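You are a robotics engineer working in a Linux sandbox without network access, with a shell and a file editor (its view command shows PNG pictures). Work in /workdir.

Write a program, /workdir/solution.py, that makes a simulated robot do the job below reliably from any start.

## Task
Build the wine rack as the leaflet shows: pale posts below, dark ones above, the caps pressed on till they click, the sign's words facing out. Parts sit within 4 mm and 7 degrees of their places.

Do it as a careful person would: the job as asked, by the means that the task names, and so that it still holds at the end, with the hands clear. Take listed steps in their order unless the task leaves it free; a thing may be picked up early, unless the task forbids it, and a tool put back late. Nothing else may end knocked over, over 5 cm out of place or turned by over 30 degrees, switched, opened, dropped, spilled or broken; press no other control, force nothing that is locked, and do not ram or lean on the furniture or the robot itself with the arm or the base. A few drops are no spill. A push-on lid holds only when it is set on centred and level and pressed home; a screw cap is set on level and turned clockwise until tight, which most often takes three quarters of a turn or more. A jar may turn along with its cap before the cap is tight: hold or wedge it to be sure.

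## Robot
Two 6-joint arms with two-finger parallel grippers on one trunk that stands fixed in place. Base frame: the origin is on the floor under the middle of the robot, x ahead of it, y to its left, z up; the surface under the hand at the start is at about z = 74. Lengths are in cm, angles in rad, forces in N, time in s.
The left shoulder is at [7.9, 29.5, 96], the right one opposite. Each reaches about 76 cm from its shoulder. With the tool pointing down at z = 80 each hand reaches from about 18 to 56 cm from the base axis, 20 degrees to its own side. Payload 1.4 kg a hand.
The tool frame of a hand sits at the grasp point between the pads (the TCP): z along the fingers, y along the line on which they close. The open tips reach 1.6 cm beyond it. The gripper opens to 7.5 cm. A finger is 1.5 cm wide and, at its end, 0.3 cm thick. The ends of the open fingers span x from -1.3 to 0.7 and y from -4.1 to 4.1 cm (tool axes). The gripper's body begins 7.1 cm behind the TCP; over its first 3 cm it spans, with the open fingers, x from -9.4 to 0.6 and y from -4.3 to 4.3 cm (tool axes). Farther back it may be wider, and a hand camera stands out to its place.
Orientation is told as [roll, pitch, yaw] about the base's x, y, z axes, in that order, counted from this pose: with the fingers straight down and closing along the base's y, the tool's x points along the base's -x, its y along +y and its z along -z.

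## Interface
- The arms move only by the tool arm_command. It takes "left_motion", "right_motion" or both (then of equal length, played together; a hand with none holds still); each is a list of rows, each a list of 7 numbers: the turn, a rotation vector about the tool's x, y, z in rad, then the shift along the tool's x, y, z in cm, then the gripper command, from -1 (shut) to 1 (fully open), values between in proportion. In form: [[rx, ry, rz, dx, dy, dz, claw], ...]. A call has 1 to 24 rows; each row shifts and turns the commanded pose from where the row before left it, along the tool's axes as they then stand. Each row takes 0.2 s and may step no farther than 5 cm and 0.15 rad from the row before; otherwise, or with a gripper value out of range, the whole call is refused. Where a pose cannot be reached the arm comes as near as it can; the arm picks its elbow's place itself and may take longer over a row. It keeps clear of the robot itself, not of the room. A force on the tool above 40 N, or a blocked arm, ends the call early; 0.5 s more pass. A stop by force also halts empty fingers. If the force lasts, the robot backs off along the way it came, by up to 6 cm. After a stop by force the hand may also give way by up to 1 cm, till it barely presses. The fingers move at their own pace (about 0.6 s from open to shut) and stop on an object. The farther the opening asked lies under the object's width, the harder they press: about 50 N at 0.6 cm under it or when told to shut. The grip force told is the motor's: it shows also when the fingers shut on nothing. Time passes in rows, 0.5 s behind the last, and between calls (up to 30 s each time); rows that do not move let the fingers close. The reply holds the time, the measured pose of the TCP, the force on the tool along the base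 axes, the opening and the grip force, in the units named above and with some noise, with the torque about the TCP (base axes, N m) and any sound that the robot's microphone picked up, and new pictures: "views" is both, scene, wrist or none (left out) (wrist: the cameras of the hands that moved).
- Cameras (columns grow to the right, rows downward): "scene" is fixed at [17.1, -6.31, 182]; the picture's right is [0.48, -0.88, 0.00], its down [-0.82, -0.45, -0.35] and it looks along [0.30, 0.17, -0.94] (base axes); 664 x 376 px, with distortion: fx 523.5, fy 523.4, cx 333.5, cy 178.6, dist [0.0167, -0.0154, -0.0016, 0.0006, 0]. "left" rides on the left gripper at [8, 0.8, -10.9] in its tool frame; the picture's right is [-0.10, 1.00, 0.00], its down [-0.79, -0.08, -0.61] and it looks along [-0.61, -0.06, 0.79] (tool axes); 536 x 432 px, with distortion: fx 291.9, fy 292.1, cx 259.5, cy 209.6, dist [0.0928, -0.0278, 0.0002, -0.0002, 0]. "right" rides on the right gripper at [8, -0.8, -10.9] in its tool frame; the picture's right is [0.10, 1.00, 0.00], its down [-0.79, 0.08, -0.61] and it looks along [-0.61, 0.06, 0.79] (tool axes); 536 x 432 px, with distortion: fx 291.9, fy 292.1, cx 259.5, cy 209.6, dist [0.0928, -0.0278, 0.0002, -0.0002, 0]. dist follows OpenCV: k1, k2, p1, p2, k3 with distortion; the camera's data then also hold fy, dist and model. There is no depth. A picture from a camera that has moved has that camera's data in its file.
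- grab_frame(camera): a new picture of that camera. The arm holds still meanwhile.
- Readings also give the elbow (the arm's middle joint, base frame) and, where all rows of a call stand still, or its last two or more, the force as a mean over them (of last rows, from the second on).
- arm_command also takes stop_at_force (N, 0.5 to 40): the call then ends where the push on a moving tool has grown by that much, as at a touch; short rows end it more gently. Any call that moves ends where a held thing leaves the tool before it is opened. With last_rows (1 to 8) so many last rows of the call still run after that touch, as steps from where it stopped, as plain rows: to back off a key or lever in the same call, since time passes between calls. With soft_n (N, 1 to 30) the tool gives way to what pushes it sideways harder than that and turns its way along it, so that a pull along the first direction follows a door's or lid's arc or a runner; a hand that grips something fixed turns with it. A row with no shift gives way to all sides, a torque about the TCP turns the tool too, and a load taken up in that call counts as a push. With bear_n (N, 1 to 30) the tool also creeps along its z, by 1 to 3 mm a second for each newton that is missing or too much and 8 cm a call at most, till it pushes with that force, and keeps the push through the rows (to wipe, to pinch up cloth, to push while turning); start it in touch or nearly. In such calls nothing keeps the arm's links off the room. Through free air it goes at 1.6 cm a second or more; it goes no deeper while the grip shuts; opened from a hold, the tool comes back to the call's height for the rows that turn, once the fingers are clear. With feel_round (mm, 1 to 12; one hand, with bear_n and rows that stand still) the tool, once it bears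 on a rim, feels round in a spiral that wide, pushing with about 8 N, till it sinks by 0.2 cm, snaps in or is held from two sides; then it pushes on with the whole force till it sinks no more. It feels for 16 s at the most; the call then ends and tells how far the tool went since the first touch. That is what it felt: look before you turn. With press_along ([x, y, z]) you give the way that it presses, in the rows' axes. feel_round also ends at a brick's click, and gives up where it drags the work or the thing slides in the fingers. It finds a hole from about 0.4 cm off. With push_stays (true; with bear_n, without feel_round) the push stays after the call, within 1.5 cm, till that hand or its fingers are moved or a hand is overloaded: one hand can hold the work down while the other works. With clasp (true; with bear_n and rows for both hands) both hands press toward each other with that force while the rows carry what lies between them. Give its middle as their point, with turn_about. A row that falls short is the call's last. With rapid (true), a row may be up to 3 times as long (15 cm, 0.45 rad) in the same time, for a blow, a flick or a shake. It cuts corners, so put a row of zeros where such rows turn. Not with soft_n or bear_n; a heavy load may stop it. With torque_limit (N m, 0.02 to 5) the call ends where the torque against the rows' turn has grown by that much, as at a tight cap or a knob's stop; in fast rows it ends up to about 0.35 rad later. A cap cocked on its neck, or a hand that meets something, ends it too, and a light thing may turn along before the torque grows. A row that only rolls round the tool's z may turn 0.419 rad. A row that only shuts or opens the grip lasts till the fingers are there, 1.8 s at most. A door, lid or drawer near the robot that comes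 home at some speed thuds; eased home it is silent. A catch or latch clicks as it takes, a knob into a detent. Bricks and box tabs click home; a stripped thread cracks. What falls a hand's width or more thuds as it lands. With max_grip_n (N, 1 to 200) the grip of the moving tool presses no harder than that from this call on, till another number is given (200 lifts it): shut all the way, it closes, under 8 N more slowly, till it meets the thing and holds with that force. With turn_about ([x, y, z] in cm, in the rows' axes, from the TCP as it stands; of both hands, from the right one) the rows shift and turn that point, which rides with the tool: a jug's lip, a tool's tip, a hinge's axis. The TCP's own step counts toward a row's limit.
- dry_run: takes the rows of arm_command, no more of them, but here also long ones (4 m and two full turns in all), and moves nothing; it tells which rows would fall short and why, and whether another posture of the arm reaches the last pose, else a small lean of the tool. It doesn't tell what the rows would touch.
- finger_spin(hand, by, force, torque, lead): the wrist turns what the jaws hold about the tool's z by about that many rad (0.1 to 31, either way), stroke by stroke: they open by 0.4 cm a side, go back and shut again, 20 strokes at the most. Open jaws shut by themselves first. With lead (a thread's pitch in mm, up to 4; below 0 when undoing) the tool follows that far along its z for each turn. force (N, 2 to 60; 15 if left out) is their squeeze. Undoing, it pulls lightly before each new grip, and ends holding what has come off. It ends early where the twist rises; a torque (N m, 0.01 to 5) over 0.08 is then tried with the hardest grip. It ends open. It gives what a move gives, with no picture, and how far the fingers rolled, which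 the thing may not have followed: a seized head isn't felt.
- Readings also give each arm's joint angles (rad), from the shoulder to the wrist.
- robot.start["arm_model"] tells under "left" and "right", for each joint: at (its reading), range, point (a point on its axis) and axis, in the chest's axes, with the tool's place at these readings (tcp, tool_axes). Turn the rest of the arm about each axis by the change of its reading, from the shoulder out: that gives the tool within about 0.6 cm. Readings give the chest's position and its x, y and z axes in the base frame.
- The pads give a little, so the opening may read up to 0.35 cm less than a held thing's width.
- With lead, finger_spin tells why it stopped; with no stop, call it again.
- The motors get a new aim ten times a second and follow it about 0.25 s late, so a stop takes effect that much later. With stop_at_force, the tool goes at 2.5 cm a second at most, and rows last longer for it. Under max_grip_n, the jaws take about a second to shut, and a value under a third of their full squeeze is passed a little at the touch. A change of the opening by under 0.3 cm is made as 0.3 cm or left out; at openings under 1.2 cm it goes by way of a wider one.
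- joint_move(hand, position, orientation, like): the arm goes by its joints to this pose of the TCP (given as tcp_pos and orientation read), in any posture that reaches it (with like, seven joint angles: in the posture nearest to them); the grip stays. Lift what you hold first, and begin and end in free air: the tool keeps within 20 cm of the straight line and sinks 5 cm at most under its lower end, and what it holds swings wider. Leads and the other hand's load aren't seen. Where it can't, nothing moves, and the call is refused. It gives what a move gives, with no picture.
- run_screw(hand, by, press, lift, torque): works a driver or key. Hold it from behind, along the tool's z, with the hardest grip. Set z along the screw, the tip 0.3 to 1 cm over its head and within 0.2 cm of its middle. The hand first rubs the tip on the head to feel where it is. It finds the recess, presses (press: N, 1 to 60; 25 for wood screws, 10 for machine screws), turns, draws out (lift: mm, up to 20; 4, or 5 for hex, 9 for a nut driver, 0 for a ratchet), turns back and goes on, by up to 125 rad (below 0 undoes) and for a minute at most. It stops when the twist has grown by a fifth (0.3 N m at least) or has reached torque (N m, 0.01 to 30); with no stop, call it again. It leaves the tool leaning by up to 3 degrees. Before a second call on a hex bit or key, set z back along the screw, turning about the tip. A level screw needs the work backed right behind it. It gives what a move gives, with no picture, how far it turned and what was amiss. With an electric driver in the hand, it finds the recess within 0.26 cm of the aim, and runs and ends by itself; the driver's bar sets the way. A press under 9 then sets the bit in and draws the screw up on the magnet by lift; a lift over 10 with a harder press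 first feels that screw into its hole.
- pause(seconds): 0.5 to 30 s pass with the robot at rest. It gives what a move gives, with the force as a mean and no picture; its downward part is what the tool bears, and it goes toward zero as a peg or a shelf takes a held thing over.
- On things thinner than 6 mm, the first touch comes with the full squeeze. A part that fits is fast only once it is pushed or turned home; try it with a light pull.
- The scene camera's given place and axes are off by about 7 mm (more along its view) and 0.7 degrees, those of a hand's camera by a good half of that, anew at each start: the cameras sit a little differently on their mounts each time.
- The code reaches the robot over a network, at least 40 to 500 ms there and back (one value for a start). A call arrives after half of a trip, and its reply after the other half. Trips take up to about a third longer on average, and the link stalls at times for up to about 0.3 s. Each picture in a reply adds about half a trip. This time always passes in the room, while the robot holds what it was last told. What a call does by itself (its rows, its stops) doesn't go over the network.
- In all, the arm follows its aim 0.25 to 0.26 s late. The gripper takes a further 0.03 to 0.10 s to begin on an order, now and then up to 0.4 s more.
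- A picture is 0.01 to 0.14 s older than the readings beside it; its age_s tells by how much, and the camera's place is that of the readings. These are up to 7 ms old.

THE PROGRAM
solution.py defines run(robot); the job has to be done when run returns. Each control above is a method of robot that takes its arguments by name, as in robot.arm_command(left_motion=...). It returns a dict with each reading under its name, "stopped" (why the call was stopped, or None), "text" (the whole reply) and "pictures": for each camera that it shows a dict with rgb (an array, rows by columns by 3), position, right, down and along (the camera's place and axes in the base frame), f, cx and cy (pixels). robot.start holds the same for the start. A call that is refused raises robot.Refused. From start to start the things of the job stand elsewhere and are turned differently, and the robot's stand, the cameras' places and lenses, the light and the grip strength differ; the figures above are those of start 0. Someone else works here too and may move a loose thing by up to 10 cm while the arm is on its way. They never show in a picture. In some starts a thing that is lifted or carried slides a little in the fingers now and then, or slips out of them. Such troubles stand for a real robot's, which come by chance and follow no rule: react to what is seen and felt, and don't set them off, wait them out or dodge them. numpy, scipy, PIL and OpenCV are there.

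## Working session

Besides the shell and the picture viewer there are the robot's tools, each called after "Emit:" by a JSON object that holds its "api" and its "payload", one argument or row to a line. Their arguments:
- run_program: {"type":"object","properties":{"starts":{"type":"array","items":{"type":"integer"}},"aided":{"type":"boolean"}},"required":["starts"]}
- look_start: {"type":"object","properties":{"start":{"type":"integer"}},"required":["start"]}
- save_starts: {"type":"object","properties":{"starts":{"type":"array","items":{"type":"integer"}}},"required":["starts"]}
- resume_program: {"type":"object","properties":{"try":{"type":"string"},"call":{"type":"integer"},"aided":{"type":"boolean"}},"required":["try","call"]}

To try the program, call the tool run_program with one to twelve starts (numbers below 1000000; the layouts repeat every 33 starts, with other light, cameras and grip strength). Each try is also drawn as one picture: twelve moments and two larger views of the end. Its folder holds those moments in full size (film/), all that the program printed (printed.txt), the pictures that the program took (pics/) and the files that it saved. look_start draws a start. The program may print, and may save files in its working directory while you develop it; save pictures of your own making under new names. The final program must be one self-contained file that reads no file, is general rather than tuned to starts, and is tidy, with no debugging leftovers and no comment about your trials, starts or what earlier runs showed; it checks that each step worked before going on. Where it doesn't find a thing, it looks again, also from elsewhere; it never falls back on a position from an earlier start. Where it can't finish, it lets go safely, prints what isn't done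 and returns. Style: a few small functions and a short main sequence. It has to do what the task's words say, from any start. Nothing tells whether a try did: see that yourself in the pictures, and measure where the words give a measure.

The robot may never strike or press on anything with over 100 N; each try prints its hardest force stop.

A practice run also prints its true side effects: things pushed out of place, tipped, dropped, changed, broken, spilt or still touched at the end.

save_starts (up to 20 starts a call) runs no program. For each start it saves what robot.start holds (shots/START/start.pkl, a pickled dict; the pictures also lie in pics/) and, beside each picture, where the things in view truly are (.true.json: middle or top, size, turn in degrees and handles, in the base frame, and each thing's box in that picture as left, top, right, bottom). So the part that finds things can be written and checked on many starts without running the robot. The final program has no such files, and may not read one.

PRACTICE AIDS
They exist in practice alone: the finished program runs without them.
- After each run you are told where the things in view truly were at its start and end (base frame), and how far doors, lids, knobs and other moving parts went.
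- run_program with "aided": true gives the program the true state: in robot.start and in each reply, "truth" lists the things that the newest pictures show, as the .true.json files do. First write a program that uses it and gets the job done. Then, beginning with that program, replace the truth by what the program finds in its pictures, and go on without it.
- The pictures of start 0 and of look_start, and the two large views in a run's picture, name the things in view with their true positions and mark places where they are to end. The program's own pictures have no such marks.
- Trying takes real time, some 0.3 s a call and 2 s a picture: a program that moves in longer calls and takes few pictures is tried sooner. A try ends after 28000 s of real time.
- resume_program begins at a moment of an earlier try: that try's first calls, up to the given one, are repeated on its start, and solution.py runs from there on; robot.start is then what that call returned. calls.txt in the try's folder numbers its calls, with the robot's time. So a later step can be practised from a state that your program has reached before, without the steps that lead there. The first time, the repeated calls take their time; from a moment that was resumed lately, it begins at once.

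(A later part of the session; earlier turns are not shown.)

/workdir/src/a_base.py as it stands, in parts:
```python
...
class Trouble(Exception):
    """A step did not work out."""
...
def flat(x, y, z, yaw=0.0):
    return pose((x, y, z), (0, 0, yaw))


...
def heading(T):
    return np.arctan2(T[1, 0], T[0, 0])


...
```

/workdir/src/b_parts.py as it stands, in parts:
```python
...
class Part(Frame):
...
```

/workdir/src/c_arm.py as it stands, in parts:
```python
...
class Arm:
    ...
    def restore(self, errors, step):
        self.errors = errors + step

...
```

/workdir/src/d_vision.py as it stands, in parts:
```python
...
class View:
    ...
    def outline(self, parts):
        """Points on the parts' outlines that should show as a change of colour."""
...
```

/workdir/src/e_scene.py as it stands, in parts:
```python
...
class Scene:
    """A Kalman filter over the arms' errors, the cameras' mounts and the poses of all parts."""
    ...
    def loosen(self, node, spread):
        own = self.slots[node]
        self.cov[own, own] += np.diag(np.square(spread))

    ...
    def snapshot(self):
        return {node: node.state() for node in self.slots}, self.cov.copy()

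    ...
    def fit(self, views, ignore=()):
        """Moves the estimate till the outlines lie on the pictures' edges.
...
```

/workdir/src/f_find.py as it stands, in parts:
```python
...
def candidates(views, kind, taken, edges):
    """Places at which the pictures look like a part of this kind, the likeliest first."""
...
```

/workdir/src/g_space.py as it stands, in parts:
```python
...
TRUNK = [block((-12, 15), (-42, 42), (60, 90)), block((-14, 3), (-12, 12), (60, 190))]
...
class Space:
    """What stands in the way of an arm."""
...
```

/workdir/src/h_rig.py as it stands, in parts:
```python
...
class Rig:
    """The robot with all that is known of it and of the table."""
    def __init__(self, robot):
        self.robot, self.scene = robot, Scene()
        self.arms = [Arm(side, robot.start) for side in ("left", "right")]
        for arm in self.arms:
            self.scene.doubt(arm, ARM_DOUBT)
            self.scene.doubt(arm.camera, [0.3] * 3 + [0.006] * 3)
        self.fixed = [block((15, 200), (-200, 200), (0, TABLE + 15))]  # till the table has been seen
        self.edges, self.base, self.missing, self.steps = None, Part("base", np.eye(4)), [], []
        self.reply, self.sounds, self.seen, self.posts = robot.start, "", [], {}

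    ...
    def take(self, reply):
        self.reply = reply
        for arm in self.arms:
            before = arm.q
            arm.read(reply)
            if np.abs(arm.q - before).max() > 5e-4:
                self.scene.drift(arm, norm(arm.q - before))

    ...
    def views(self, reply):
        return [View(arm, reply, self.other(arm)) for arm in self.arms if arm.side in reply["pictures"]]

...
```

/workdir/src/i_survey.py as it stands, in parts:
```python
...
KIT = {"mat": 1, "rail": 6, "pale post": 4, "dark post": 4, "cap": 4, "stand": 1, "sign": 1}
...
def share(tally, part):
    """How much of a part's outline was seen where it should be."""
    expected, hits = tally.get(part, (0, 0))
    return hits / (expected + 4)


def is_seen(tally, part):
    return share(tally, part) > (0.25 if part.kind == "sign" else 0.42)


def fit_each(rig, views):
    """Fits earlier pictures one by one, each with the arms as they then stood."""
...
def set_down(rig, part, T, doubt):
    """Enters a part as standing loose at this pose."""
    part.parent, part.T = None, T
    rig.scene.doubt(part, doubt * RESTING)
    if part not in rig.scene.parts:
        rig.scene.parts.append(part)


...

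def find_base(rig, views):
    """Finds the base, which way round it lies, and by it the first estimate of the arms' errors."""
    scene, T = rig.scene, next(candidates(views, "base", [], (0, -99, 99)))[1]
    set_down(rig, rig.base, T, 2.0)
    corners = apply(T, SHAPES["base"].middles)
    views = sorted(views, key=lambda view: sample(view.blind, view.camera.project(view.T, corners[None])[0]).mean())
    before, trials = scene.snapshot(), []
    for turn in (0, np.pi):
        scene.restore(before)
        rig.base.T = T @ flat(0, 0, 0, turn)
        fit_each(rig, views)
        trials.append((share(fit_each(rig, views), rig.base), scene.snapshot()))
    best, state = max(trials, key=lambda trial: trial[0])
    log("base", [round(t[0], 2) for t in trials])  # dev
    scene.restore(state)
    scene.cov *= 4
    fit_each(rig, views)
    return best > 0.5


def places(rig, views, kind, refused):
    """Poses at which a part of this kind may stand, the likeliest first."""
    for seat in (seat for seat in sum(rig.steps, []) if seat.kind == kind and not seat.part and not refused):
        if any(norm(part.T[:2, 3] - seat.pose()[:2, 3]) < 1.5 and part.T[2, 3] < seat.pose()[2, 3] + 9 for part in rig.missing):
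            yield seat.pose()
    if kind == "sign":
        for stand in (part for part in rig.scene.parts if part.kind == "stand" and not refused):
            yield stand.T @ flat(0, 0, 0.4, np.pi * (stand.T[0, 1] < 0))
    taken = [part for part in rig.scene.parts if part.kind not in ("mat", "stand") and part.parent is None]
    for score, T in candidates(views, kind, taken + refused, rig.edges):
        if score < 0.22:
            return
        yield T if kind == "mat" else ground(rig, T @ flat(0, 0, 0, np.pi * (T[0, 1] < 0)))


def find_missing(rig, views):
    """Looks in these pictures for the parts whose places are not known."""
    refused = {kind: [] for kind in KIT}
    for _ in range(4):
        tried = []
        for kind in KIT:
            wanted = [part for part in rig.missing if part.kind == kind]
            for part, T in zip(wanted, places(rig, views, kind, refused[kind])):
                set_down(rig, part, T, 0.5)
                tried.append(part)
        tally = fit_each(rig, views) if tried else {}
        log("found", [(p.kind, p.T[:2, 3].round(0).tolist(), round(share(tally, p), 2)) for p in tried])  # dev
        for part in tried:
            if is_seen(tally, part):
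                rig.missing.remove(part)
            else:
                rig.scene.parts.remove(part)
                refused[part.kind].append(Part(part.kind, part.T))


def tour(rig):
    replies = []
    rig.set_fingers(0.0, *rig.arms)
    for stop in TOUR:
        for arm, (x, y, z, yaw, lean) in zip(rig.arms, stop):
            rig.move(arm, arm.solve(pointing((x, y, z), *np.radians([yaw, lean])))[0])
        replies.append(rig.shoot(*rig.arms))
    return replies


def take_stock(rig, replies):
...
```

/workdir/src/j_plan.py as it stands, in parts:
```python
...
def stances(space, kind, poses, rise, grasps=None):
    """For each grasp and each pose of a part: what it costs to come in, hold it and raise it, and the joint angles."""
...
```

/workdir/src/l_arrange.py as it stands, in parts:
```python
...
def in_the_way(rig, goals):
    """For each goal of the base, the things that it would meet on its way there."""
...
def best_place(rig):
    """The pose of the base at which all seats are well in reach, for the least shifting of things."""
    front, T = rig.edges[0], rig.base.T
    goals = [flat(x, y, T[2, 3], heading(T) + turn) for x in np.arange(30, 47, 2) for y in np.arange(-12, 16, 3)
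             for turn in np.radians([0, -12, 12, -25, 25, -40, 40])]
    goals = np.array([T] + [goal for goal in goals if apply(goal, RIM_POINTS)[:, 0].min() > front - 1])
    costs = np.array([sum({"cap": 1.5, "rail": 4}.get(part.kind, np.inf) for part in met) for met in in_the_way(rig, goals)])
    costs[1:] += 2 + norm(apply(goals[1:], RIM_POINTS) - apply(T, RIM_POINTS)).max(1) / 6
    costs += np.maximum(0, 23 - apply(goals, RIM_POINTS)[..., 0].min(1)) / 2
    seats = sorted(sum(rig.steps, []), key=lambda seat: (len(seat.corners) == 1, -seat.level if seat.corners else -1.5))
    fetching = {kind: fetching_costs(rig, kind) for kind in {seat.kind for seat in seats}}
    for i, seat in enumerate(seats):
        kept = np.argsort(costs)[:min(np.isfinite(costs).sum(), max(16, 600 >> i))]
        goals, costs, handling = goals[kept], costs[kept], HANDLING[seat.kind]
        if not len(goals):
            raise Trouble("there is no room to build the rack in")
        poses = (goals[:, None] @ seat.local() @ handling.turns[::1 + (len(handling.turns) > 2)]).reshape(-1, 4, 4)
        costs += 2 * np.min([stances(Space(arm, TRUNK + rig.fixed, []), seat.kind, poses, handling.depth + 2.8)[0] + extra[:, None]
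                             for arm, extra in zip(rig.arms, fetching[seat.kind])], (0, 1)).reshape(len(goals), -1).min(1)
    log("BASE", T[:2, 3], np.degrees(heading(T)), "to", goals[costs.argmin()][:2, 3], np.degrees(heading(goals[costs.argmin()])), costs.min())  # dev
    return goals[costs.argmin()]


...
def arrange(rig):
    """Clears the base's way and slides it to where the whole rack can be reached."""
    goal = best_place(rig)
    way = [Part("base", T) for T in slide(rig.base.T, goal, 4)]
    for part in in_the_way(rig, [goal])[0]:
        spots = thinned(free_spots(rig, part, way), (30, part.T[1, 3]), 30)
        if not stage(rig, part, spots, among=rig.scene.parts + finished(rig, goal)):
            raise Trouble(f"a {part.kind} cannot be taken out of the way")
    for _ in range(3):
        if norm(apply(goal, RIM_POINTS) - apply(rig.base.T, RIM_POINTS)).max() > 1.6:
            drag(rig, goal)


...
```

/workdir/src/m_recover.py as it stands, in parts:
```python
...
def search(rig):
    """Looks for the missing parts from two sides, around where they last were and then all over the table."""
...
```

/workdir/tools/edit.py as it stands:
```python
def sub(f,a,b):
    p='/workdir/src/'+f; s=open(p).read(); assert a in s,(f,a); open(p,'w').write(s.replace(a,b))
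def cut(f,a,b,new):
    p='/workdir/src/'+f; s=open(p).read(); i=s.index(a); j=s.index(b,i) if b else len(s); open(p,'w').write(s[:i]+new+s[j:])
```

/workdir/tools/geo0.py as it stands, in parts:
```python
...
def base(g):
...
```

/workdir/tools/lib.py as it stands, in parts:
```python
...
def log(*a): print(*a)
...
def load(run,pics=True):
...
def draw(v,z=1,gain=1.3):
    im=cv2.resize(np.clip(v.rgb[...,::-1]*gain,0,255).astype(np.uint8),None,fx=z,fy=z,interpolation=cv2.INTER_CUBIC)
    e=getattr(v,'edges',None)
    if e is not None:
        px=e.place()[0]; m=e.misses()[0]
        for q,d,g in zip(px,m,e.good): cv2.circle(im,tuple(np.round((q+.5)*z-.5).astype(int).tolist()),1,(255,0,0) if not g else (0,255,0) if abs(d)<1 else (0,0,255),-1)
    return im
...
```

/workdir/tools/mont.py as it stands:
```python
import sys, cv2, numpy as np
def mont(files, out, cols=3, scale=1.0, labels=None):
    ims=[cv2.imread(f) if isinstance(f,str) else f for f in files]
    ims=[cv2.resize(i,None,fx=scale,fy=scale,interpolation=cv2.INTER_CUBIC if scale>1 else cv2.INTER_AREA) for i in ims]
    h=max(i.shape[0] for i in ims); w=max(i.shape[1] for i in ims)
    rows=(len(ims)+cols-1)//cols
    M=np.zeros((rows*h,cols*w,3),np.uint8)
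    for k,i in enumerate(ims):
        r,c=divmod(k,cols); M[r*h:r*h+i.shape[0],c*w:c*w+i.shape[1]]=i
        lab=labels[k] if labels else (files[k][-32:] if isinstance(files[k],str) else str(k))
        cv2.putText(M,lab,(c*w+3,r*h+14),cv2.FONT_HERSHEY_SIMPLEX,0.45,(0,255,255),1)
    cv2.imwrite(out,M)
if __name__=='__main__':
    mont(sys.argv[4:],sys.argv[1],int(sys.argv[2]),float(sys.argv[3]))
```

```bash
cd /workdir; for d in runs/018_* runs/019_*; do s=${d##*start}; cp $d/layout.pkl view/layout$s.pkl; done; ls view/layout*.pkl | wc -l
python3 - <<'E'
import sys; sys.path.insert(0,'tools')
from edit import *
sub('l_arrange.py','''    costs = np.array([sum({"cap": 1.5, "rail": 4}.get(part.kind, np.inf) for part in met) for met in in_the_way(rig, goals)])
''','''    costs = np.array([sum(np.inf if part in rig.stuck else {"cap": 1.5, "rail": 5}.get(part.kind, np.inf) for part in met)
                      for met in in_the_way(rig, goals)])
''')
sub('l_arrange.py','''        costs += 2 * np.min([stances(Space(arm, TRUNK + rig.fixed, []), seat.kind, poses, handling.depth + 2.8)[0] + extra[:, None]
                             for arm, extra in zip(rig.arms, fetching[seat.kind])], (0, 1)).reshape(len(goals), -1).min(1)
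''','''        options = [stances(Space(arm, TRUNK + rig.fixed, []), seat.kind, poses, handling.depth + rise)[0] + extra[:, None] + tight
                   for arm, extra in zip(rig.arms, fetching[seat.kind]) for rise, tight in ((2.8, 0), (1.6, 1.5))[:1 + (seat.level == 2)]]
        costs += 2 * np.min(options, (0, 1)).reshape(len(goals), -1).min(1)
''')
sub('l_arrange.py','''            raise Trouble(f"a {part.kind} cannot be taken out of the way")''','''            rig.stuck.append(part)
            raise Trouble(f"a {part.kind} cannot be taken out of the way")''')
sub('h_rig.py','self.reply, self.sounds, self.seen, self.posts = robot.start, "", [], {}','self.reply, self.sounds, self.seen, self.posts, self.stuck = robot.start, "", [], {}, []')
E
export OMP_NUM_THREADS=1 OPENBLAS_NUM_THREADS=1
(python3 tools/fake.py 25 10 1 5 6 8 9 11 16 18 19 21 22 26 27 28 31 0 3 4 2 7 13 15 23 29 30 32 > view/fakeA.txt 2>&1 &) ; sleep 1; cat tools/replay.py | head -40; cat tools/t7.py
```

```text
33
# replay.py run [n0 [n1]] : re-run the estimator over a logged run (survey + carries), compare held part with truth
import sys; sys.path.insert(0,'/workdir/tools')
from lib import *
import lib,types,re
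def centre(p):
    lo,hi=p.shape.points.min(0),p.shape.points.max(0); return apply(p.world(),(lo+hi)/2)
def replay(run,n1=10**9,hook=None,verbose=True):
    L=load(run); lib.log=lambda *a:None
    rig=Rig(types.SimpleNamespace(start=L[0])); lines=open(f'/workdir/runs/{run}/mylog.txt').read().splitlines()
    ev={}
    for l in lines: m=re.match(r'\[(\d+) ',l); ev.setdefault(int(m.group(1)),[]).append(l)
    first=min(n for n in ev if any('checkpoint' in l for l in ev[n]))
    take_stock(rig,[d for d in L[1:first+1] if d['pictures']]); rig.take(L[first]); seats=sum(leaflet(rig),[]); out=[]; arm=part=None
    for d in L[first:n1+1]:
        n=d['n']; E=' '.join(ev.get(n,[]))
        if n>first: rig.take(d)
        if arm and arm.load and d['kw'].get(arm.side+'_motion',[[-1]*7])[-1][6]>-.99 or 'left the tool' in E:
            p=arm.load; arm.load=None
            if np.abs(offsets(p,seat,seat.pose()@turn_of(p,seat))).max()<.7:
                p.parent,p.T,seat.part=rig.base,inv(rig.base.world())@seat.pose()@turn_of(p,seat),p; rig.scene.doubt(p,SEATED)
                if 'post' in p.kind: rig.top_post[seat.corners[0]]=p
            else:
                T=p.world(); set_down(rig,p,flat(*T[:2,3],74.4 if p.kind=='sign' else 74,heading(T)),.4)
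                for b in rig.scene.parts: b.under=[o for o in b.under if o is not p]
        if d['pictures'] and n>first:
            if hook: hook(rig,arm,part,E)
            else:
                if arm and not arm.load and part.parent is None: rig.scene.loosen(part,.3*RESTING)
                if 'SEATED' in E: rig.scene.loosen(arm.grip,IN_HAND)
            rig.seen=rig.views(d); tally=rig.scene.fit(rig.seen)
            for v in rig.seen: cv2.imwrite(f'/workdir/view/re/fit{n:03d}_{v.camera.parent.side}.jpg',draw(v))
            tr=d.get('truth') or []; B=[t for t in tr if t['name']=='rack base']
            if arm and arm.load and B:
                c=centre(part); P=min([t for t in tr if KIND.get(t['name'])==part.kind],key=lambda t:norm(t['centre']-c),default=None)
                if P:
                    Bt=[t for t in L[first]['truth']+tr if t['name']=='rack base'][-1]; Bw=rig.base.world()
                    s=apply(inv(Bw),seat.pose()[:3,3])*[1,1,0]
                    yaw=np.radians(Bt['yaw']); true=apply(inv(flat(*Bt['centre'][:2],74,yaw)),P['centre']); est=apply(inv(Bw),c)
                    out.append((n,part.kind,arm.side,'SEATED' in E,est-true,share(tally,part),share(tally,rig.base)))
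                    if verbose: print(n,part.kind,arm.side[0],'S' if 'SEATED' in E else ' ',est-true,'%.2f %.2f'%out[-1][-2:],'true',true-s,'drift',np.degrees(arm.errors[DRIFT]))
import sys; sys.path.insert(0,'/workdir/tools')
from lib import *
import lib,types
def quiet(*a):
    if a[0]=='found':
        if a[1]: print('  found',len(a[1]),'min good',min([x[2] for x in a[1] if x[2]>.45]+[9]),'low',[(k,p,float(s)) for k,p,s in a[1] if s<.6])
    else: print(' ',*a)
lib.log=quiet
D={}
for s in map(int,sys.argv[1:]):
    L=load(f'008_start{s}'); rig=Rig(types.SimpleNamespace(start=L[0])); t=time.time(); print('--',s)
    take_stock(rig,L[1:7]); tr=truths(L); errs=[]
    G=[T for k,T in tr if k=='base'][0]@inv(rig.base.T); G=flat(*G[:2,3],0,heading(G)) if 0 else G
    for k,T in tr:
        T=inv(G)@T
        if not any(p.kind==k for p in rig.scene.parts): continue
        p=min([p for p in rig.scene.parts if p.kind==k],key=lambda p:norm(p.T[:2,3]-T[:2,3])); e=p.T[:3,3]-T[:3,3]; errs.append(e)
        if k in('base','sign') and abs(wrap(heading(p.T)-heading(T)))>.1 or norm(e[:2])>.9: print('  BAD',k,e,np.degrees(heading(p.T)),np.degrees(heading(T)))
    print('  missing',[p.kind for p in rig.missing],'err',np.abs(errs).max(0),round(time.time()-t,1),'s')
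    pickle.dump(dict(parts=[(p.kind,p.T) for p in rig.scene.parts],edges=rig.edges),open(f'/workdir/view/layout{s}.pkl','wb'))
```

```bash
cd /workdir; for r in 018_start14 018_start17 019_start20 019_start24; do echo $r; cat runs/$r/mylog.txt | grep -v move | cut -c1-900; done
```

```text
018_start14
[19 39s] base [(0.52), (0.91)]
[19 39s] found [('mat', [53.0, -37.0], (0.88)), ('rail', [33.0, 34.0], (0.86)), ('rail', [54.0, 34.0], (0.8)), ('rail', [42.0, 30.0], (0.9)), ('rail', [58.0, 33.0], (0.82)), ('rail', [49.0, 34.0], (0.18)), ('rail', [47.0, 34.0], (0.08)), ('pale post', [53.0, -35.0], (0.93)), ('pale post', [53.0, -29.0], (0.93)), ('pale post', [53.0, -40.0], (0.94)), ('pale post', [53.0, -45.0], (0.95)), ('dark post', [59.0, -45.0], (0.95)), ('dark post', [59.0, -40.0], (0.89)), ('dark post', [59.0, -30.0], (0.87)), ('dark post', [61.0, -40.0], (0.24)), ('cap', [57.0, -18.0], (0.95)), ('cap', [57.0, -3.0], (0.94)), ('cap', [48.0, -51.0], (0.94)), ('cap', [71.0, -28.0], (0.92)), ('stand', [34.0, -34.0], (0.73)), ('sign', [34.0, -33.0], (0.83))]
[19 39s] found [('rail', [65.0, 32.0], (0.9)), ('dark post', [59.0, -35.0], (0.82))]
[19 39s] found []
[19 39s] found []
018_start17
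[19 35s] base [(0.76), (0.49)]
[19 35s] found [('mat', [47.0, -25.0], (0.72)), ('rail', [36.0, 42.0], (0.93)), ('rail', [28.0, 47.0], (0.84)), ('rail', [41.0, 41.0], (0.94)), ('rail', [47.0, 44.0], (0.93)), ('rail', [57.0, 40.0], (0.87)), ('rail', [55.0, 43.0], (0.21)), ('pale post', [47.0, -33.0], (0.91)), ('pale post', [47.0, -28.0], (0.91)), ('pale post', [47.0, -22.0], (0.9)), ('pale post', [24.0, -29.0], (0.12)), ('dark post', [53.0, -17.0], (0.9)), ('dark post', [53.0, -22.0], (0.86)), ('dark post', [53.0, -28.0], (0.77)), ('dark post', [53.0, -33.0], (0.85)), ('cap', [32.0, -26.0], (0.91)), ('cap', [40.0, -41.0], (0.88)), ('cap', [39.0, -38.0], (0.57)), ('cap', [52.0, -11.0], (0.83)), ('stand', [53.0, 56.0], (0.27)), ('sign', [53.0, 56.0], (0.04))]
[19 35s] found [('rail', [52.0, 47.0], (0.23)), ('pale post', [47.0, -17.0], (0.92)), ('stand', [25.0, -25.0], (0.64)), ('sign', [25.0, -26.0], (0.6))]
[19 35s] found []
[19 35s] found []
019_start20
[19 42s] base [(0.86), (0.5)]
[19 42s] found [('mat', [43.0, -20.0], (0.9)), ('rail', [35.0, 46.0], (0.79)), ('rail', [31.0, 51.0], (0.82)), ('rail', [52.0, 52.0], (0.6)), ('rail', [20.0, 46.0], (0.38)), ('rail', [42.0, 50.0], (0.89)), ('rail', [58.0, 49.0], (0.89)), ('pale post', [43.0, -27.0], (0.92)), ('pale post', [43.0, -22.0], (0.94)), ('pale post', [44.0, -12.0], (0.9)), ('pale post', [43.0, -17.0], (0.9)), ('dark post', [49.0, -28.0], (0.73)), ('dark post', [49.0, -17.0], (0.88)), ('dark post', [49.0, -22.0], (0.74)), ('dark post', [50.0, -12.0], (0.88)), ('cap', [32.0, -8.0], (0.9)), ('cap', [26.0, -10.0], (0.89)), ('cap', [53.0, -35.0], (0.83)), ('cap', [55.0, -26.0], (0.73)), ('stand', [23.0, -20.0], (0.7)), ('sign', [23.0, -20.0], (0.59))]
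[19 42s] found []
[19 42s] found []
[19 42s] found []
019_start24
[19 39s] base [(0.68), (0.33)]
[19 39s] found [('mat', [46.0, -24.0], (0.49)), ('rail', [37.0, 34.0], (0.96)), ('rail', [31.0, 39.0], (0.88)), ('rail', [23.0, 39.0], (0.89)), ('rail', [53.0, 31.0], (0.88)), ('rail', [43.0, 37.0], (0.94)), ('rail', [47.0, 37.0], (0.91)), ('pale post', [48.0, -32.0], (0.55)), ('pale post', [46.0, -21.0], (0.39)), ('pale post', [47.0, -27.0], (0.6)), ('pale post', [45.0, -16.0], (0.4)), ('dark post', [52.0, -20.0], (0.45)), ('dark post', [51.0, -15.0], (0.51)), ('dark post', [54.0, -30.0], (0.72)), ('dark post', [53.0, -25.0], (0.57)), ('cap', [40.0, -40.0], (0.36)), ('cap', [38.0, -34.0], (0.25)), ('cap', [36.0, -13.0], (0.53)), ('cap', [25.0, -18.0], (0.54)), ('stand', [28.0, -30.0], (0.43)), ('sign', [28.0, -29.0], (0.32))]
[19 39s] found [('pale post', [29.0, -27.0], (0.08)), ('pale post', [29.0, -34.0], (0.03)), ('cap', [41.0, -40.0], (0.31)), ('cap', [46.0, -21.0], (0.0))]
[19 39s] found [('pale post', [48.0, -17.0], (0.08)), ('pale post', [50.0, -19.0], (0.11)), ('cap', [29.0, -34.0], (0.0)), ('cap', [30.0, -27.0], (0.0))]
[19 39s] found [('pale post', [48.0, -22.0], (0.18)), ('pale post', [30.0, -29.0], (0.06)), ('cap', [50.0, -19.0], (0.0)), ('cap', [48.0, -17.0], (0.0))]
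```

```bash
cd /workdir; cat > tools/t8.py <<'E'
import sys; sys.path.insert(0,'/workdir/tools')
from lib import *
import lib,types
lib.log=lambda *a:print(*[str(x)[:700] for x in a]) if '-v' in sys.argv else None
run=sys.argv[1]; L=load(run); rig=Rig(types.SimpleNamespace(start=L[0])); keep=[]
old=lib.find_missing
def fm(rig,views): keep.extend(views); old(rig,views)
lib.find_missing=fm
take_stock(rig,[d for d in L[1:22] if d['pictures']][:6])
print([p.kind for p in rig.missing]); 
for a in rig.arms: print(np.degrees(a.errors[:18]),a.errors[18:21],np.degrees(a.errors[21:]))
side=sys.argv[2]
ims=[draw(v) for v in keep if v.camera.parent.side==side]
cv2.imwrite('/workdir/view/a.png',np.vstack([np.hstack(ims[:3]),np.hstack(ims[3:])]))
E
python3 tools/t8.py 019_start24 right
```

```text
['pale post', 'pale post', 'cap', 'cap']
[ 2.15 -0.29 -0.34 -1.06 -0.92 -0.57 -0.05 -0.05 -0.04 -0.03  0.03  0.06  0.   -0.17  1.04  1.    3.31  0.  ] [0.37 0.25 0.77] [-0.27 -0.02  0.54]
[-5.11  2.07 -8.17 12.07 -0.72 -2.18  0.01  0.11  0.2   0.24 -0.14 -0.01  0.   -0.63  0.47  2.18  3.42  0.  ] [-0.39 -0.8  -2.12] [-1.21 -0.    3.49]Traceback (most recent call last):
  File "/workdir/tools/t8.py", line 13, in <module>
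    ims=[draw(v) for v in keep if v.camera.parent.side==side]
         ~~~~^^^
  File "/workdir/tools/lib.py", line 21, in draw
    px=e.place()[0]; m=e.misses()[0]
       ~~~~~~~^^
  File "/workdir/src/d_vision.py", line 161, in place
    X = apply(worlds[self.owner], self.points[:, None])[:, 0]
              ~~~~~~^^^^^^^^^^^^
IndexError: index 18 is out of bounds for axis 0 with size 18
```

View /workdir/view/a.png

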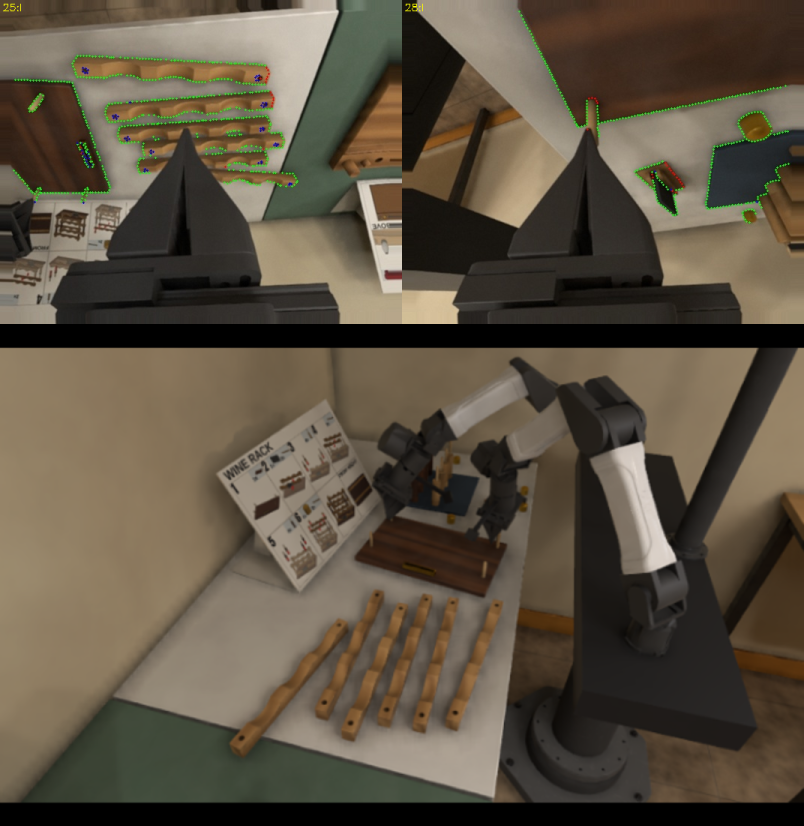

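```bash
cd /workdir; cat > tools/t8.py <<'E'
import sys; sys.path.insert(0,'/workdir/tools')
from lib import *
import lib,types
lib.log=lambda *a:print(*[str(x)[:700] for x in a]) if '-v' in sys.argv else None
run=sys.argv[1]; L=load(run); rig=Rig(types.SimpleNamespace(start=L[0])); keep=[]
old=lib.find_missing
def fm(rig,views):
    keep.extend(views)
    if '-b' not in sys.argv: old(rig,views)
lib.find_missing=fm
take_stock(rig,[d for d in L[1:22] if d['pictures']][:6])
print([p.kind for p in rig.missing][:5]); 
for a in rig.arms: print(np.degrees(a.errors[:6]),np.degrees(a.errors[12:18]),a.errors[18:21],np.degrees(a.errors[21:]))
side=sys.argv[2]; ims=[]
for v in keep:
    if v.camera.parent.side==side: rig.take(v.reply); rig.scene.fit([v]); ims.append(draw(v))
cv2.imwrite('/workdir/view/a.png',cv2.resize(np.vstack([np.hstack(ims[:3]),np.hstack(ims[3:])]),None,fx=.8,fy=.8,interpolation=cv2.INTER_AREA))
E
python3 tools/t8.py 019_start24 right -b
```

```text
['mat', 'rail', 'rail', 'rail', 'rail']
[ 2.45 -0.46 -2.54 -0.02 -1.35 -1.03] [0.   1.41 1.35 1.   0.32 0.  ] [-0.29  1.07  0.56] [ 0.09 -0.08 -0.01]
[-2.21  1.75 -1.66  5.13 -1.35 -1.42] [ 0.   -0.13  0.39  1.85  2.19  0.  ] [ 0.6  -0.77  0.76] [-1.38  0.06  0.01]
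```

View /workdir/view/a.png

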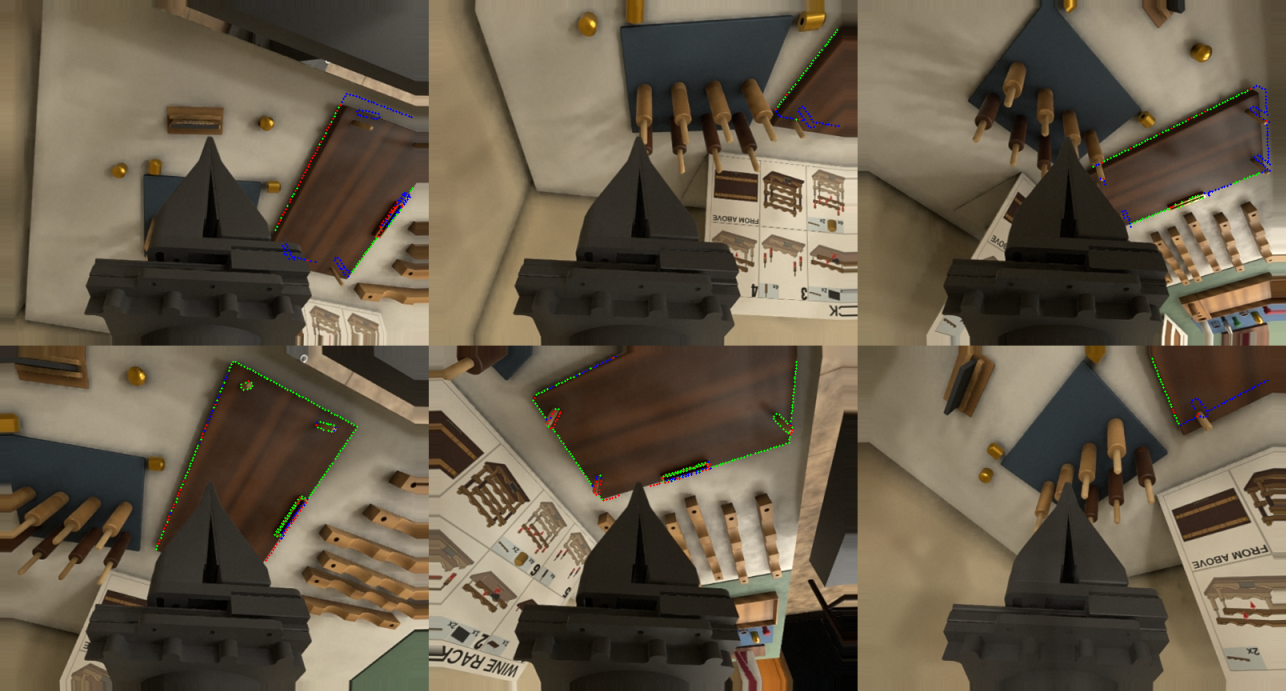

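```bash
cd /workdir; cat > tools/t9.py <<'E'
import sys; sys.path.insert(0,'/workdir/tools')
from lib import *
import lib,types
lib.log=lambda *a:None
run=sys.argv[1]; L=load(run); rig=Rig(types.SimpleNamespace(start=L[0])); keep=[]
lib.find_missing=lambda *a:None
oldfit=Scene.fit; ims=[]; k=[0]
def fit(s,views,ignore=()):
    k[0]+=1
    if k[0]<=12 and views[0].camera.parent.side=='right':
        e=views[0].outline(s.parts)
        if e is not None and len(e.owner): e.search(np.full(len(e.owner),3)); views[0].edges=e; ims.append(draw(views[0]))
    t=oldfit(s,views,ignore)
    if k[0]<=12:
        print(views[0].camera.parent.side,views[0].reply['n'],list(t.values()),np.degrees(views[0].camera.parent.errors[:6]),rig.base.T[:2,3],np.degrees(heading(rig.base.T)).round())
        if views[0].camera.parent.side=='right': ims.append(draw(views[0]))
    return t
Scene.fit=fit
take_stock(rig,[d for d in L[1:22] if d['pictures']][:6])
cv2.imwrite('/workdir/view/a.png',cv2.resize(np.vstack([np.hstack(ims[0:6:2]),np.hstack(ims[1:6:2])]),None,fx=.8,fy=.8,interpolation=cv2.INTER_AREA))
E
python3 tools/t9.py 019_start24; cat view/fakeA.txt
```

```text
right 10 [array([147,  87])] [-0.98  1.03  0.96  2.   -2.17  1.62] [36.4  4.3] 175.0
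left 7 [array([275, 247])] [-0.17 -1.17  0.19  1.23 -0.91 -2.57] [35.73  3.07] 177.0
right 16 [array([231, 149])] [-1.4   0.58  0.72  4.45 -0.97  0.12] [35.14  3.2 ] 175.0
right 4 [array([195,  33])] [-2.33 -0.1  -0.32  4.44 -1.34 -0.98] [35.13  2.81] 176.0
left 4 [array([206, 193])] [ 0.58 -1.68 -0.15  1.18 -0.66 -2.82] [34.95  2.98] 176.0
right 13 [array([227, 176])] [-1.82  0.79 -0.51  4.53 -1.32 -0.82] [34.9   2.94] 176.0
left 10 [array([193, 149])] [ 1.64 -1.2  -0.79  0.67 -0.79 -1.5 ] [34.9   2.76] 177.0
left 13 [array([60, 46])] [ 1.71 -0.81 -1.16  0.14 -1.35 -1.67] [35.1   2.53] 176.0
right 19 [array([67, 23])] [-1.75  0.79 -0.4   4.5  -1.23 -0.63] [34.99  2.47] 176.0
right 7 [array([65, 31])] [-1.71  0.71 -0.66  4.27 -1.23 -0.91] [35.05  2.57] 176.0
left 16 [array([3, 1])] [ 1.68 -0.86 -1.17  0.11 -1.36 -1.7 ] [35.06  2.56] 176.0
left 19 [] [ 1.68 -0.86 -1.17  0.11 -1.36 -1.7 ] [35.06  2.56] 176.0
```

View /workdir/view/a.png

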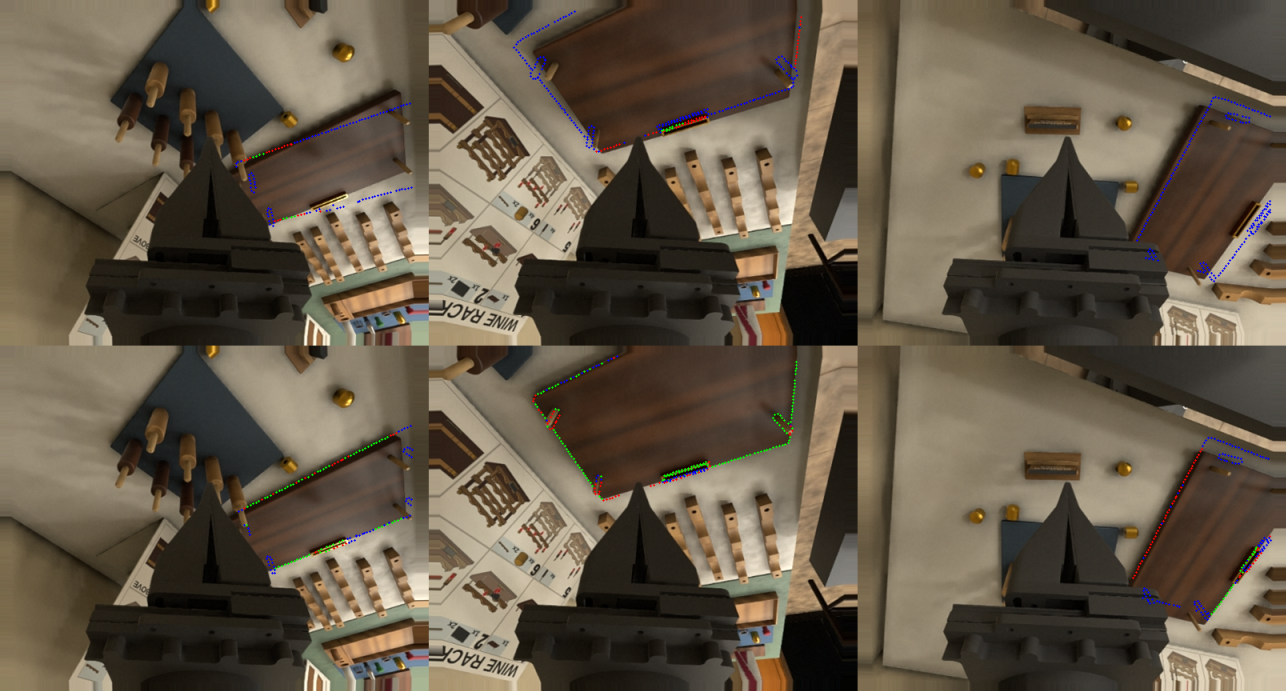

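```bash
cd /workdir; python3 - <<'E'
import sys; sys.path.insert(0,'tools')
from edit import *
cut('i_survey.py','def find_base','def places','''def fit_base(rig, views):
    """Fits the pictures in which the base matches best first, so that a doubtful one cannot mislead the estimate."""
    waiting = list(views)
    for needed in (0.85, 0.75, 0.6):
        for view in list(waiting):
            before = rig.scene.snapshot()
            expected, hits = fit_each(rig, [view]).get(rig.base, (0, 0))
            if hits > needed * (expected + 10):
                waiting.remove(view)
            else:
                rig.scene.restore(before)
    return share(fit_each(rig, views), rig.base)


def find_base(rig, views):
    """Finds the base, which way round it lies, and by it the first estimate of the arms' errors."""
    scene, T = rig.scene, next(candidates(views, "base", [], (0, -99, 99)))[1]
    set_down(rig, rig.base, T, 2.0)
    before, trials = scene.snapshot(), []
    for turn in (0, np.pi):
        scene.restore(before)
        rig.base.T = T @ flat(0, 0, 0, turn)
        trials.append((fit_base(rig, views), scene.snapshot()))
    best, state = max(trials, key=lambda trial: trial[0])
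    log("base", [round(t[0], 2) for t in trials])  # dev
    scene.restore(state)
    scene.cov *= 4
    fit_each(rig, views)
    return best > 0.5


''')
cut('i_survey.py','def find_missing','def tour','''def find_missing(rig, views):
    """Looks in these pictures for the parts whose places are not known: first for all at once, then one by one."""
    refused = {kind: [] for kind in KIT}
    for attempt in range(7):
        tried = []
        for kind in KIT:
            wanted = [part for part in rig.missing if part.kind == kind][:1 if attempt else None]
            for part, T in zip(wanted, places(rig, views, kind, refused[kind])):
                set_down(rig, part, T, 0.5)
                rig.scene.loosen(part, [1.5 * (kind == "rail"), 0, 0, 0, 0, 0])
                tried.append(part)
        tally = fit_each(rig, views) if tried else {}
        log("found", [(p.kind, p.T[:2, 3].round(0).tolist(), round(share(tally, p), 2)) for p in tried])  # dev
        for part in tried:
            if is_seen(tally, part):
                rig.missing.remove(part)
            else:
                rig.scene.parts.remove(part)
                refused[part.kind] += [Part(part.kind, part.T)] if attempt else []


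''')
E
cat > tools/t10.py <<'E'
# survey over all logged tours
import sys; sys.path.insert(0,'/workdir/tools')
from lib import *
import lib,types
def quiet(*a):
    if a[0]=='found':
        low=[f'{k[:2]}{p[0]:.0f},{p[1]:.0f}:{s:.2f}' for k,p,s in a[1] if s<.62]
        if low: print(' |',*low,end='')
    else: print(' base %.2f %.2f'%tuple(a[1]),end='')
lib.log=quiet
runs=sys.argv[1:] or sorted(os.path.basename(d) for p in('018_*','019_*','017_*','016_start4','016_start32','008_start12','008_start13','008_start15','008_start2','008_start23','008_start29','008_start30','008_start7') for d in glob.glob('/workdir/runs/'+p))
for run in runs:
    L=[];d=f'/workdir/runs/{run}'
    with open(d+'/log.pkl','rb') as f:
        while len(L)<7:
            n,name,kw,r=pickle.load(f)
            if n==0 or r['pics']: r['pictures']={c:{**p,'rgb':cv2.imread(d+'/'+p['file'])[...,::-1].copy()} for c,p in r['pics'].items()}; L.append(r)
    rig=Rig(types.SimpleNamespace(start=L[0])); t=time.time(); s=int(run.split('start')[1])%33; print(s,end='')
    take_stock(rig,L[1:7]); print('  MISSING %s'%[p.kind for p in rig.missing] if rig.missing else '','%.0fs'%(time.time()-t),flush=True)
    if not rig.missing: pickle.dump(dict(parts=[(p.kind,p.T) for p in rig.scene.parts],edges=rig.edges),open(f'/workdir/view/layout{s}.pkl','wb'))
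E
export OMP_NUM_THREADS=1 OPENBLAS_NUM_THREADS=1; timeout 570 python3 tools/t10.py; cat view/fakeA.txt
```

```text
12 base 0.52 0.83 | si27,-29:0.50 7s
13 base 0.86 0.50 | ca33,-16:0.58 st27,-19:0.55 si27,-19:0.55 7s
15 base 0.86 0.56 7s
2 base 0.83 0.40 | st28,-12:0.55 7s
23 base 0.88 0.36 | da64,-37:0.43 7s
29 base 0.55 0.84 | ca28,-24:0.58 si30,-16:0.40 8s
30 base 0.52 0.83 | ca61,-39:0.57 si30,-35:0.48 8s
7 base 0.55 0.91 | si36,-40:0.28 8s
32 base 0.44 0.86 8s
4 base 0.51 0.86 | da50,-25:0.60 st23,-13:0.60 si23,-13:0.58 7s
0 base 0.60 0.84 | st35,-19:0.58 9s
10 base 0.57 0.87 | pa25,-26:0.10 st27,-28:0.60 si28,-28:0.47 8s
25 base 0.54 0.85 | pa22,-30:0.12 8s
3 base 0.88 0.53 | da72,-16:0.13 8s
1 base 0.59 0.84 | ra49,47:0.30 pa45,58:0.08 da58,-33:0.11 da62,-33:0.03 ca49,-30:0.55 10s
11 base 0.87 0.33 | si33,-17:0.51 8s
14 base 0.52 0.90 | ra49,34:0.18 ra47,33:0.08 da61,-40:0.04 10s
16 base 0.59 0.87 | si31,-22:0.59 7s
17 base 0.80 0.55 | ca39,-38:0.43 si24,-25:0.59 7s
18 base 0.58 0.87 | ra40,41:0.08 si31,-27:0.53 9s
5 base 0.54 0.88 | ca22,-19:0.61 7s
6 base 0.53 0.87 6s
8 base 0.58 0.89 7s
9 base 0.52 0.73 | ra25,42:0.11 ca28,-32:0.38 si36,-26:0.44 | ca28,-32:0.45 8s
19 base 0.52 0.83 | ra21,61:0.08 pa24,-27:0.16 8s
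20 base 0.86 0.48 | ra20,46:0.37 8s
21 base 0.57 0.91 | da56,-39:0.03 si34,-32:0.56 7s
22 base 0.86 0.54 | si31,-24:0.39 6s
24 base 0.84 0.39 7s
26 base 0.57 0.88 6s
27 base 0.85 0.51 | st34,-20:0.60 6s
28 base 0.56 0.84 6s
31 base 0.50 0.84 | st24,-15:0.59 si24,-15:0.52 6s
BASE [39.55  7.38] -89.0 to [39.55  7.38] -89.0 31.2
25 ok 19 sL4 rR3 rL6 pL1 pR2 pL2 pL1 rL2 rL2 dR2 dR1 dR1 dR1 rL4 rL2 cL3 cL3 cR3 cR3 89s sim 608s
BASE [39.58  9.27] -90.0 to [42.  6.] -115.0 26.4
10 ok 22 sL3 rR4 rL6 pL1 pL2 pR2 pR1 rL5 rR2 rL2 dR2 dR1 dR1 dR0 rL3 rR2 rL4 rR2 cL4 cL4 cR3 cR3 78s sim 711s
BASE [48.24 10.46] -79.8 to [38.  6.] -67.8 27.6
1 ok 21 cL2 cR2 sR3 rL3 rL5 pR2 pR1 pR1 pR1 rL2 rL2 dR2 dR1 dR1 dR0 rL1 rL2 cL3 cL3 cR4 cR3 95s sim 680s
BASE [34.81  5.66] -97.2 to [34.81  5.66] -97.2 31.2
5 ok 19 sR5 rL6 rL6 pL1 pR2 pR2 pR1 rL2 rL2 dL1 dR1 dR1 dR0 rL2 rL1 cL4 cL3 cR3 cR4 52s sim 610s
```

```bash
cd /workdir; grep -l "left the tool" runs/*/mylog.txt; grep -n -B22 -A3 "left the tool" runs/016_start4/mylog.txt | grep -v "miss \[" | sed -E 's/ +/ /g' | cut -c1-200 | head -30; python3 - <<'E'
import sys; sys.path.insert(0,'/workdir/tools')
from lib import *
L=load('016_start4',False)
k=[d['n'] for d in L if d.get('stopped')][0]
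for d in L[k-12:k+2]:
    print(d['n'],d['time'],d['left_finger_gap'],d['left_gripper_force'],d['right_finger_gap'],d['right_gripper_force'],d['left_tcp_pos'],d['right_tcp_pos'],[ (a,len(b)) for a,b in d['kw'].items() if 'motion' in a],d['stopped'])
print(L[k]['text'][:600])
E
for r in runs/01[1-7]_*; do echo -n "$r $(grep -c CARRY $r/mylog.txt) $(grep -c TROUBLE $r/mylog.txt); "; done
```

```text
runs/016_start4/mylog.txt
runs/017_start0/mylog.txt
96-[84 149s] down [[ 0.1 -0.01 0.14] [ 0.09 -0.01 0.18]] [-0.9 1.2 2.7]
98-[85 150s] push 4 [[ 0.08 -0.06 0.1 ] [ 0.07 -0.06 0.16]] [-2.1 2.5 4.4] 
99-[87 152s] SEATED? [[ 0.14 -0.02 0.26] [ 0.16 -0.02 0.11]] share 0.96 grip [-0.07 0. -0.24 0. 0.01 0. ]
101-[90 156s] checkpoint
102-[90 156s] CARRY rail [30.11 47.62 74. ] to [30.82 12.75 75.71] left grasp 5 way 9 cost 1.29 3.98
103-[90 156s] move right 1 [ 25. -34. 102.]
104-[91 159s] move left 2 [30.43 42.59 80.72]
107-[97 170s] gripped rail 2.15 [-0.03 0.03 0.01 -0. 0. -0. ]
109-[98 172s] move left 2 [30.85 17. 84.4 ]
110-[100 179s] viewpoint right [45. 37.] 36.00 [ True True]
111-[100 179s] move right 1 [22.31 -1.73 97.63]
113-[103 184s] look: change [[-0.21 0.41 0.47] [ 0.04 0.45 -1.49]] share 0.90 grip [ 0.15 -0. -0. -0. 0.07 -0. ]
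117-[107 190s] look: change [[-0.04 0.05 -0.01] [-0.01 0.05 -0.04]] share 0.92 grip [ 0.14 -0. -0.05 0. 0.07 -0. ]
118:[108 192s] TROUBLE stopped in row 5 (left hand): the held thing left the tool; the commanded pose is now the measured one
119-[109 193s] move right 1 [ 25. -34. 102.]
120-[110 196s] viewpoint left [-90. 25.] 22.00 [ True True True True True False True True False]
121-[110 196s] move left 1 [30.31 18.98 83.85]
96 169.3 3.76 0.1 0.0 38.8 [29.97, 42.92, 75.96] [24.81, -34.49, 102.24] [('left_motion', 4)] None
97 170.4 2.15 53.6 0.0 39.3 [29.96, 42.92, 75.95] [24.81, -34.49, 102.24] [('left_motion', 2)] None
98 171.8 2.15 53.8 0.0 39.0 [29.99, 42.93, 79.43] [24.81, -34.46, 102.26] [('left_motion', 4)] None
99 177.5 2.15 54.1 0.0 38.9 [30.65, 18.46, 83.82] [24.82, -34.47, 102.29] [('left_motion', 24)] None
100 178.6 2.15 54.1 0.0 38.8 [30.16, 17.28, 83.65] [24.82, -34.47, 102.29] [('left_motion', 3)] None
101 181.9 2.15 53.7 0.0 38.9 [30.14, 17.29, 83.64] [22.1, -1.44, 98.34] [('right_motion', 12)] None
102 183.5 2.15 54.0 0.0 39.3 [30.52, 16.82, 82.73] [22.1, -1.44, 98.33] [('left_motion', 5)] None
103 184.3 2.15 53.7 0.0 38.6 [30.52, 16.82, 82.73] [22.1, -1.44, 98.32] [('left_motion', 1), ('right_motion', 1)] None
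104 186.2 2.15 53.7 0.0 39.3 [30.35, 17.03, 82.25] [22.1, -1.45, 98.31] [('left_motion', 5)] None
105 187.8 2.15 54.2 0.0 39.9 [30.51, 16.85, 82.41] [22.1, -1.45, 98.3] [('left_motion', 5)] None
106 189.4 2.15 54.2 0.0 39.3 [30.53, 16.85, 82.41] [22.1, -1.45, 98.29] [('left_motion', 5)] None
107 190.1 2.15 53.8 0.0 39.5 [30.53, 16.85, 82.41] [22.09, -1.45, 98.29] [('left_motion', 1), ('right_motion', 1)] None
108 192.1 0.0 41.6 0.0 40.1 [30.56, 16.81, 82.42] [22.06, -1.46, 98.29] [('left_motion', 5)] stopped in row 5 (left hand): the held thing left the tool; the commanded pose is now the measured one
109 192.9 0.0 42.1 0.0 39.8 [30.59, 16.89, 82.43] [22.0, -1.61, 98.24] [('left_motion', 1), ('right_motion', 1)] None
time: 192.1
left_tcp_pos: [30.56, 16.81, 82.42]
left_orientation: [-0.025, -0.272, -1.599]
left_wrist_force: [0.7, 0.0, 0.3]
left_moment: [0.02, 0.01, 0.04]
left_finger_gap: 0.0
left_gripper_force: 41.6
left_joint angles: [0.478, 0.194, 0.0, 2.251, 0.599, 1.316, -1.11]
left_elbow: [12.3, 26.73, 121.9]
right_tcp_pos: [22.06, -1.46, 98.29]
right_orientation: [0.028, -0.663, 0.316]
right_wrist_force: [-0.1, 0.1, 1.2]
right_moment: [-0.03, 0.01, 0.02]
right_finger_gap: 0.0
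right_gripper_force: 40.1
right_joint angles: [1.211, -0.106, 0.0, 1.981, 0.789, 2.051, 0.766]
right_elbow: [5.7, -30.8, 122.2
runs/011_start10 1 0; runs/011_start25 1 0; runs/011_start32 1 0; runs/011_start4 1 0; runs/012_start10  ; runs/013_start10 0 0; runs/013_start4 0 0; runs/014_start10 1 0; runs/014_start25 1 0; runs/014_start32 1 0; runs/014_start4 1 0; runs/015_start10 2 0; runs/015_start25 2 0; runs/015_start32 1 0; runs/015_start4 1 0; runs/016_start10 9 7; runs/016_start25 9 7; runs/016_start32 6 6; runs/016_start4 7 6; runs/017_start0 22 9; runs/017_start10 13 6; runs/017_start25 20 1; runs/017_start3 0 6; grep: runs/012_start10/mylog.txt: No such file or directory
grep: runs/012_start10/mylog.txt: No such file or directory
```

```bash
cd /workdir; cat view/fakeA.txt | tail -n +9
```

```text
BASE [45.72  5.84] -70.0 to [40.  6.] -70.0 25.5
6 ok 19 sR3 rL4 rL5 pL2 pR2 pR1 pR1 rL4 rL1 dR2 dR1 dR1 dR0 rL2 rL2 cL3 cR3 cL3 cR3 55s sim 633s
```

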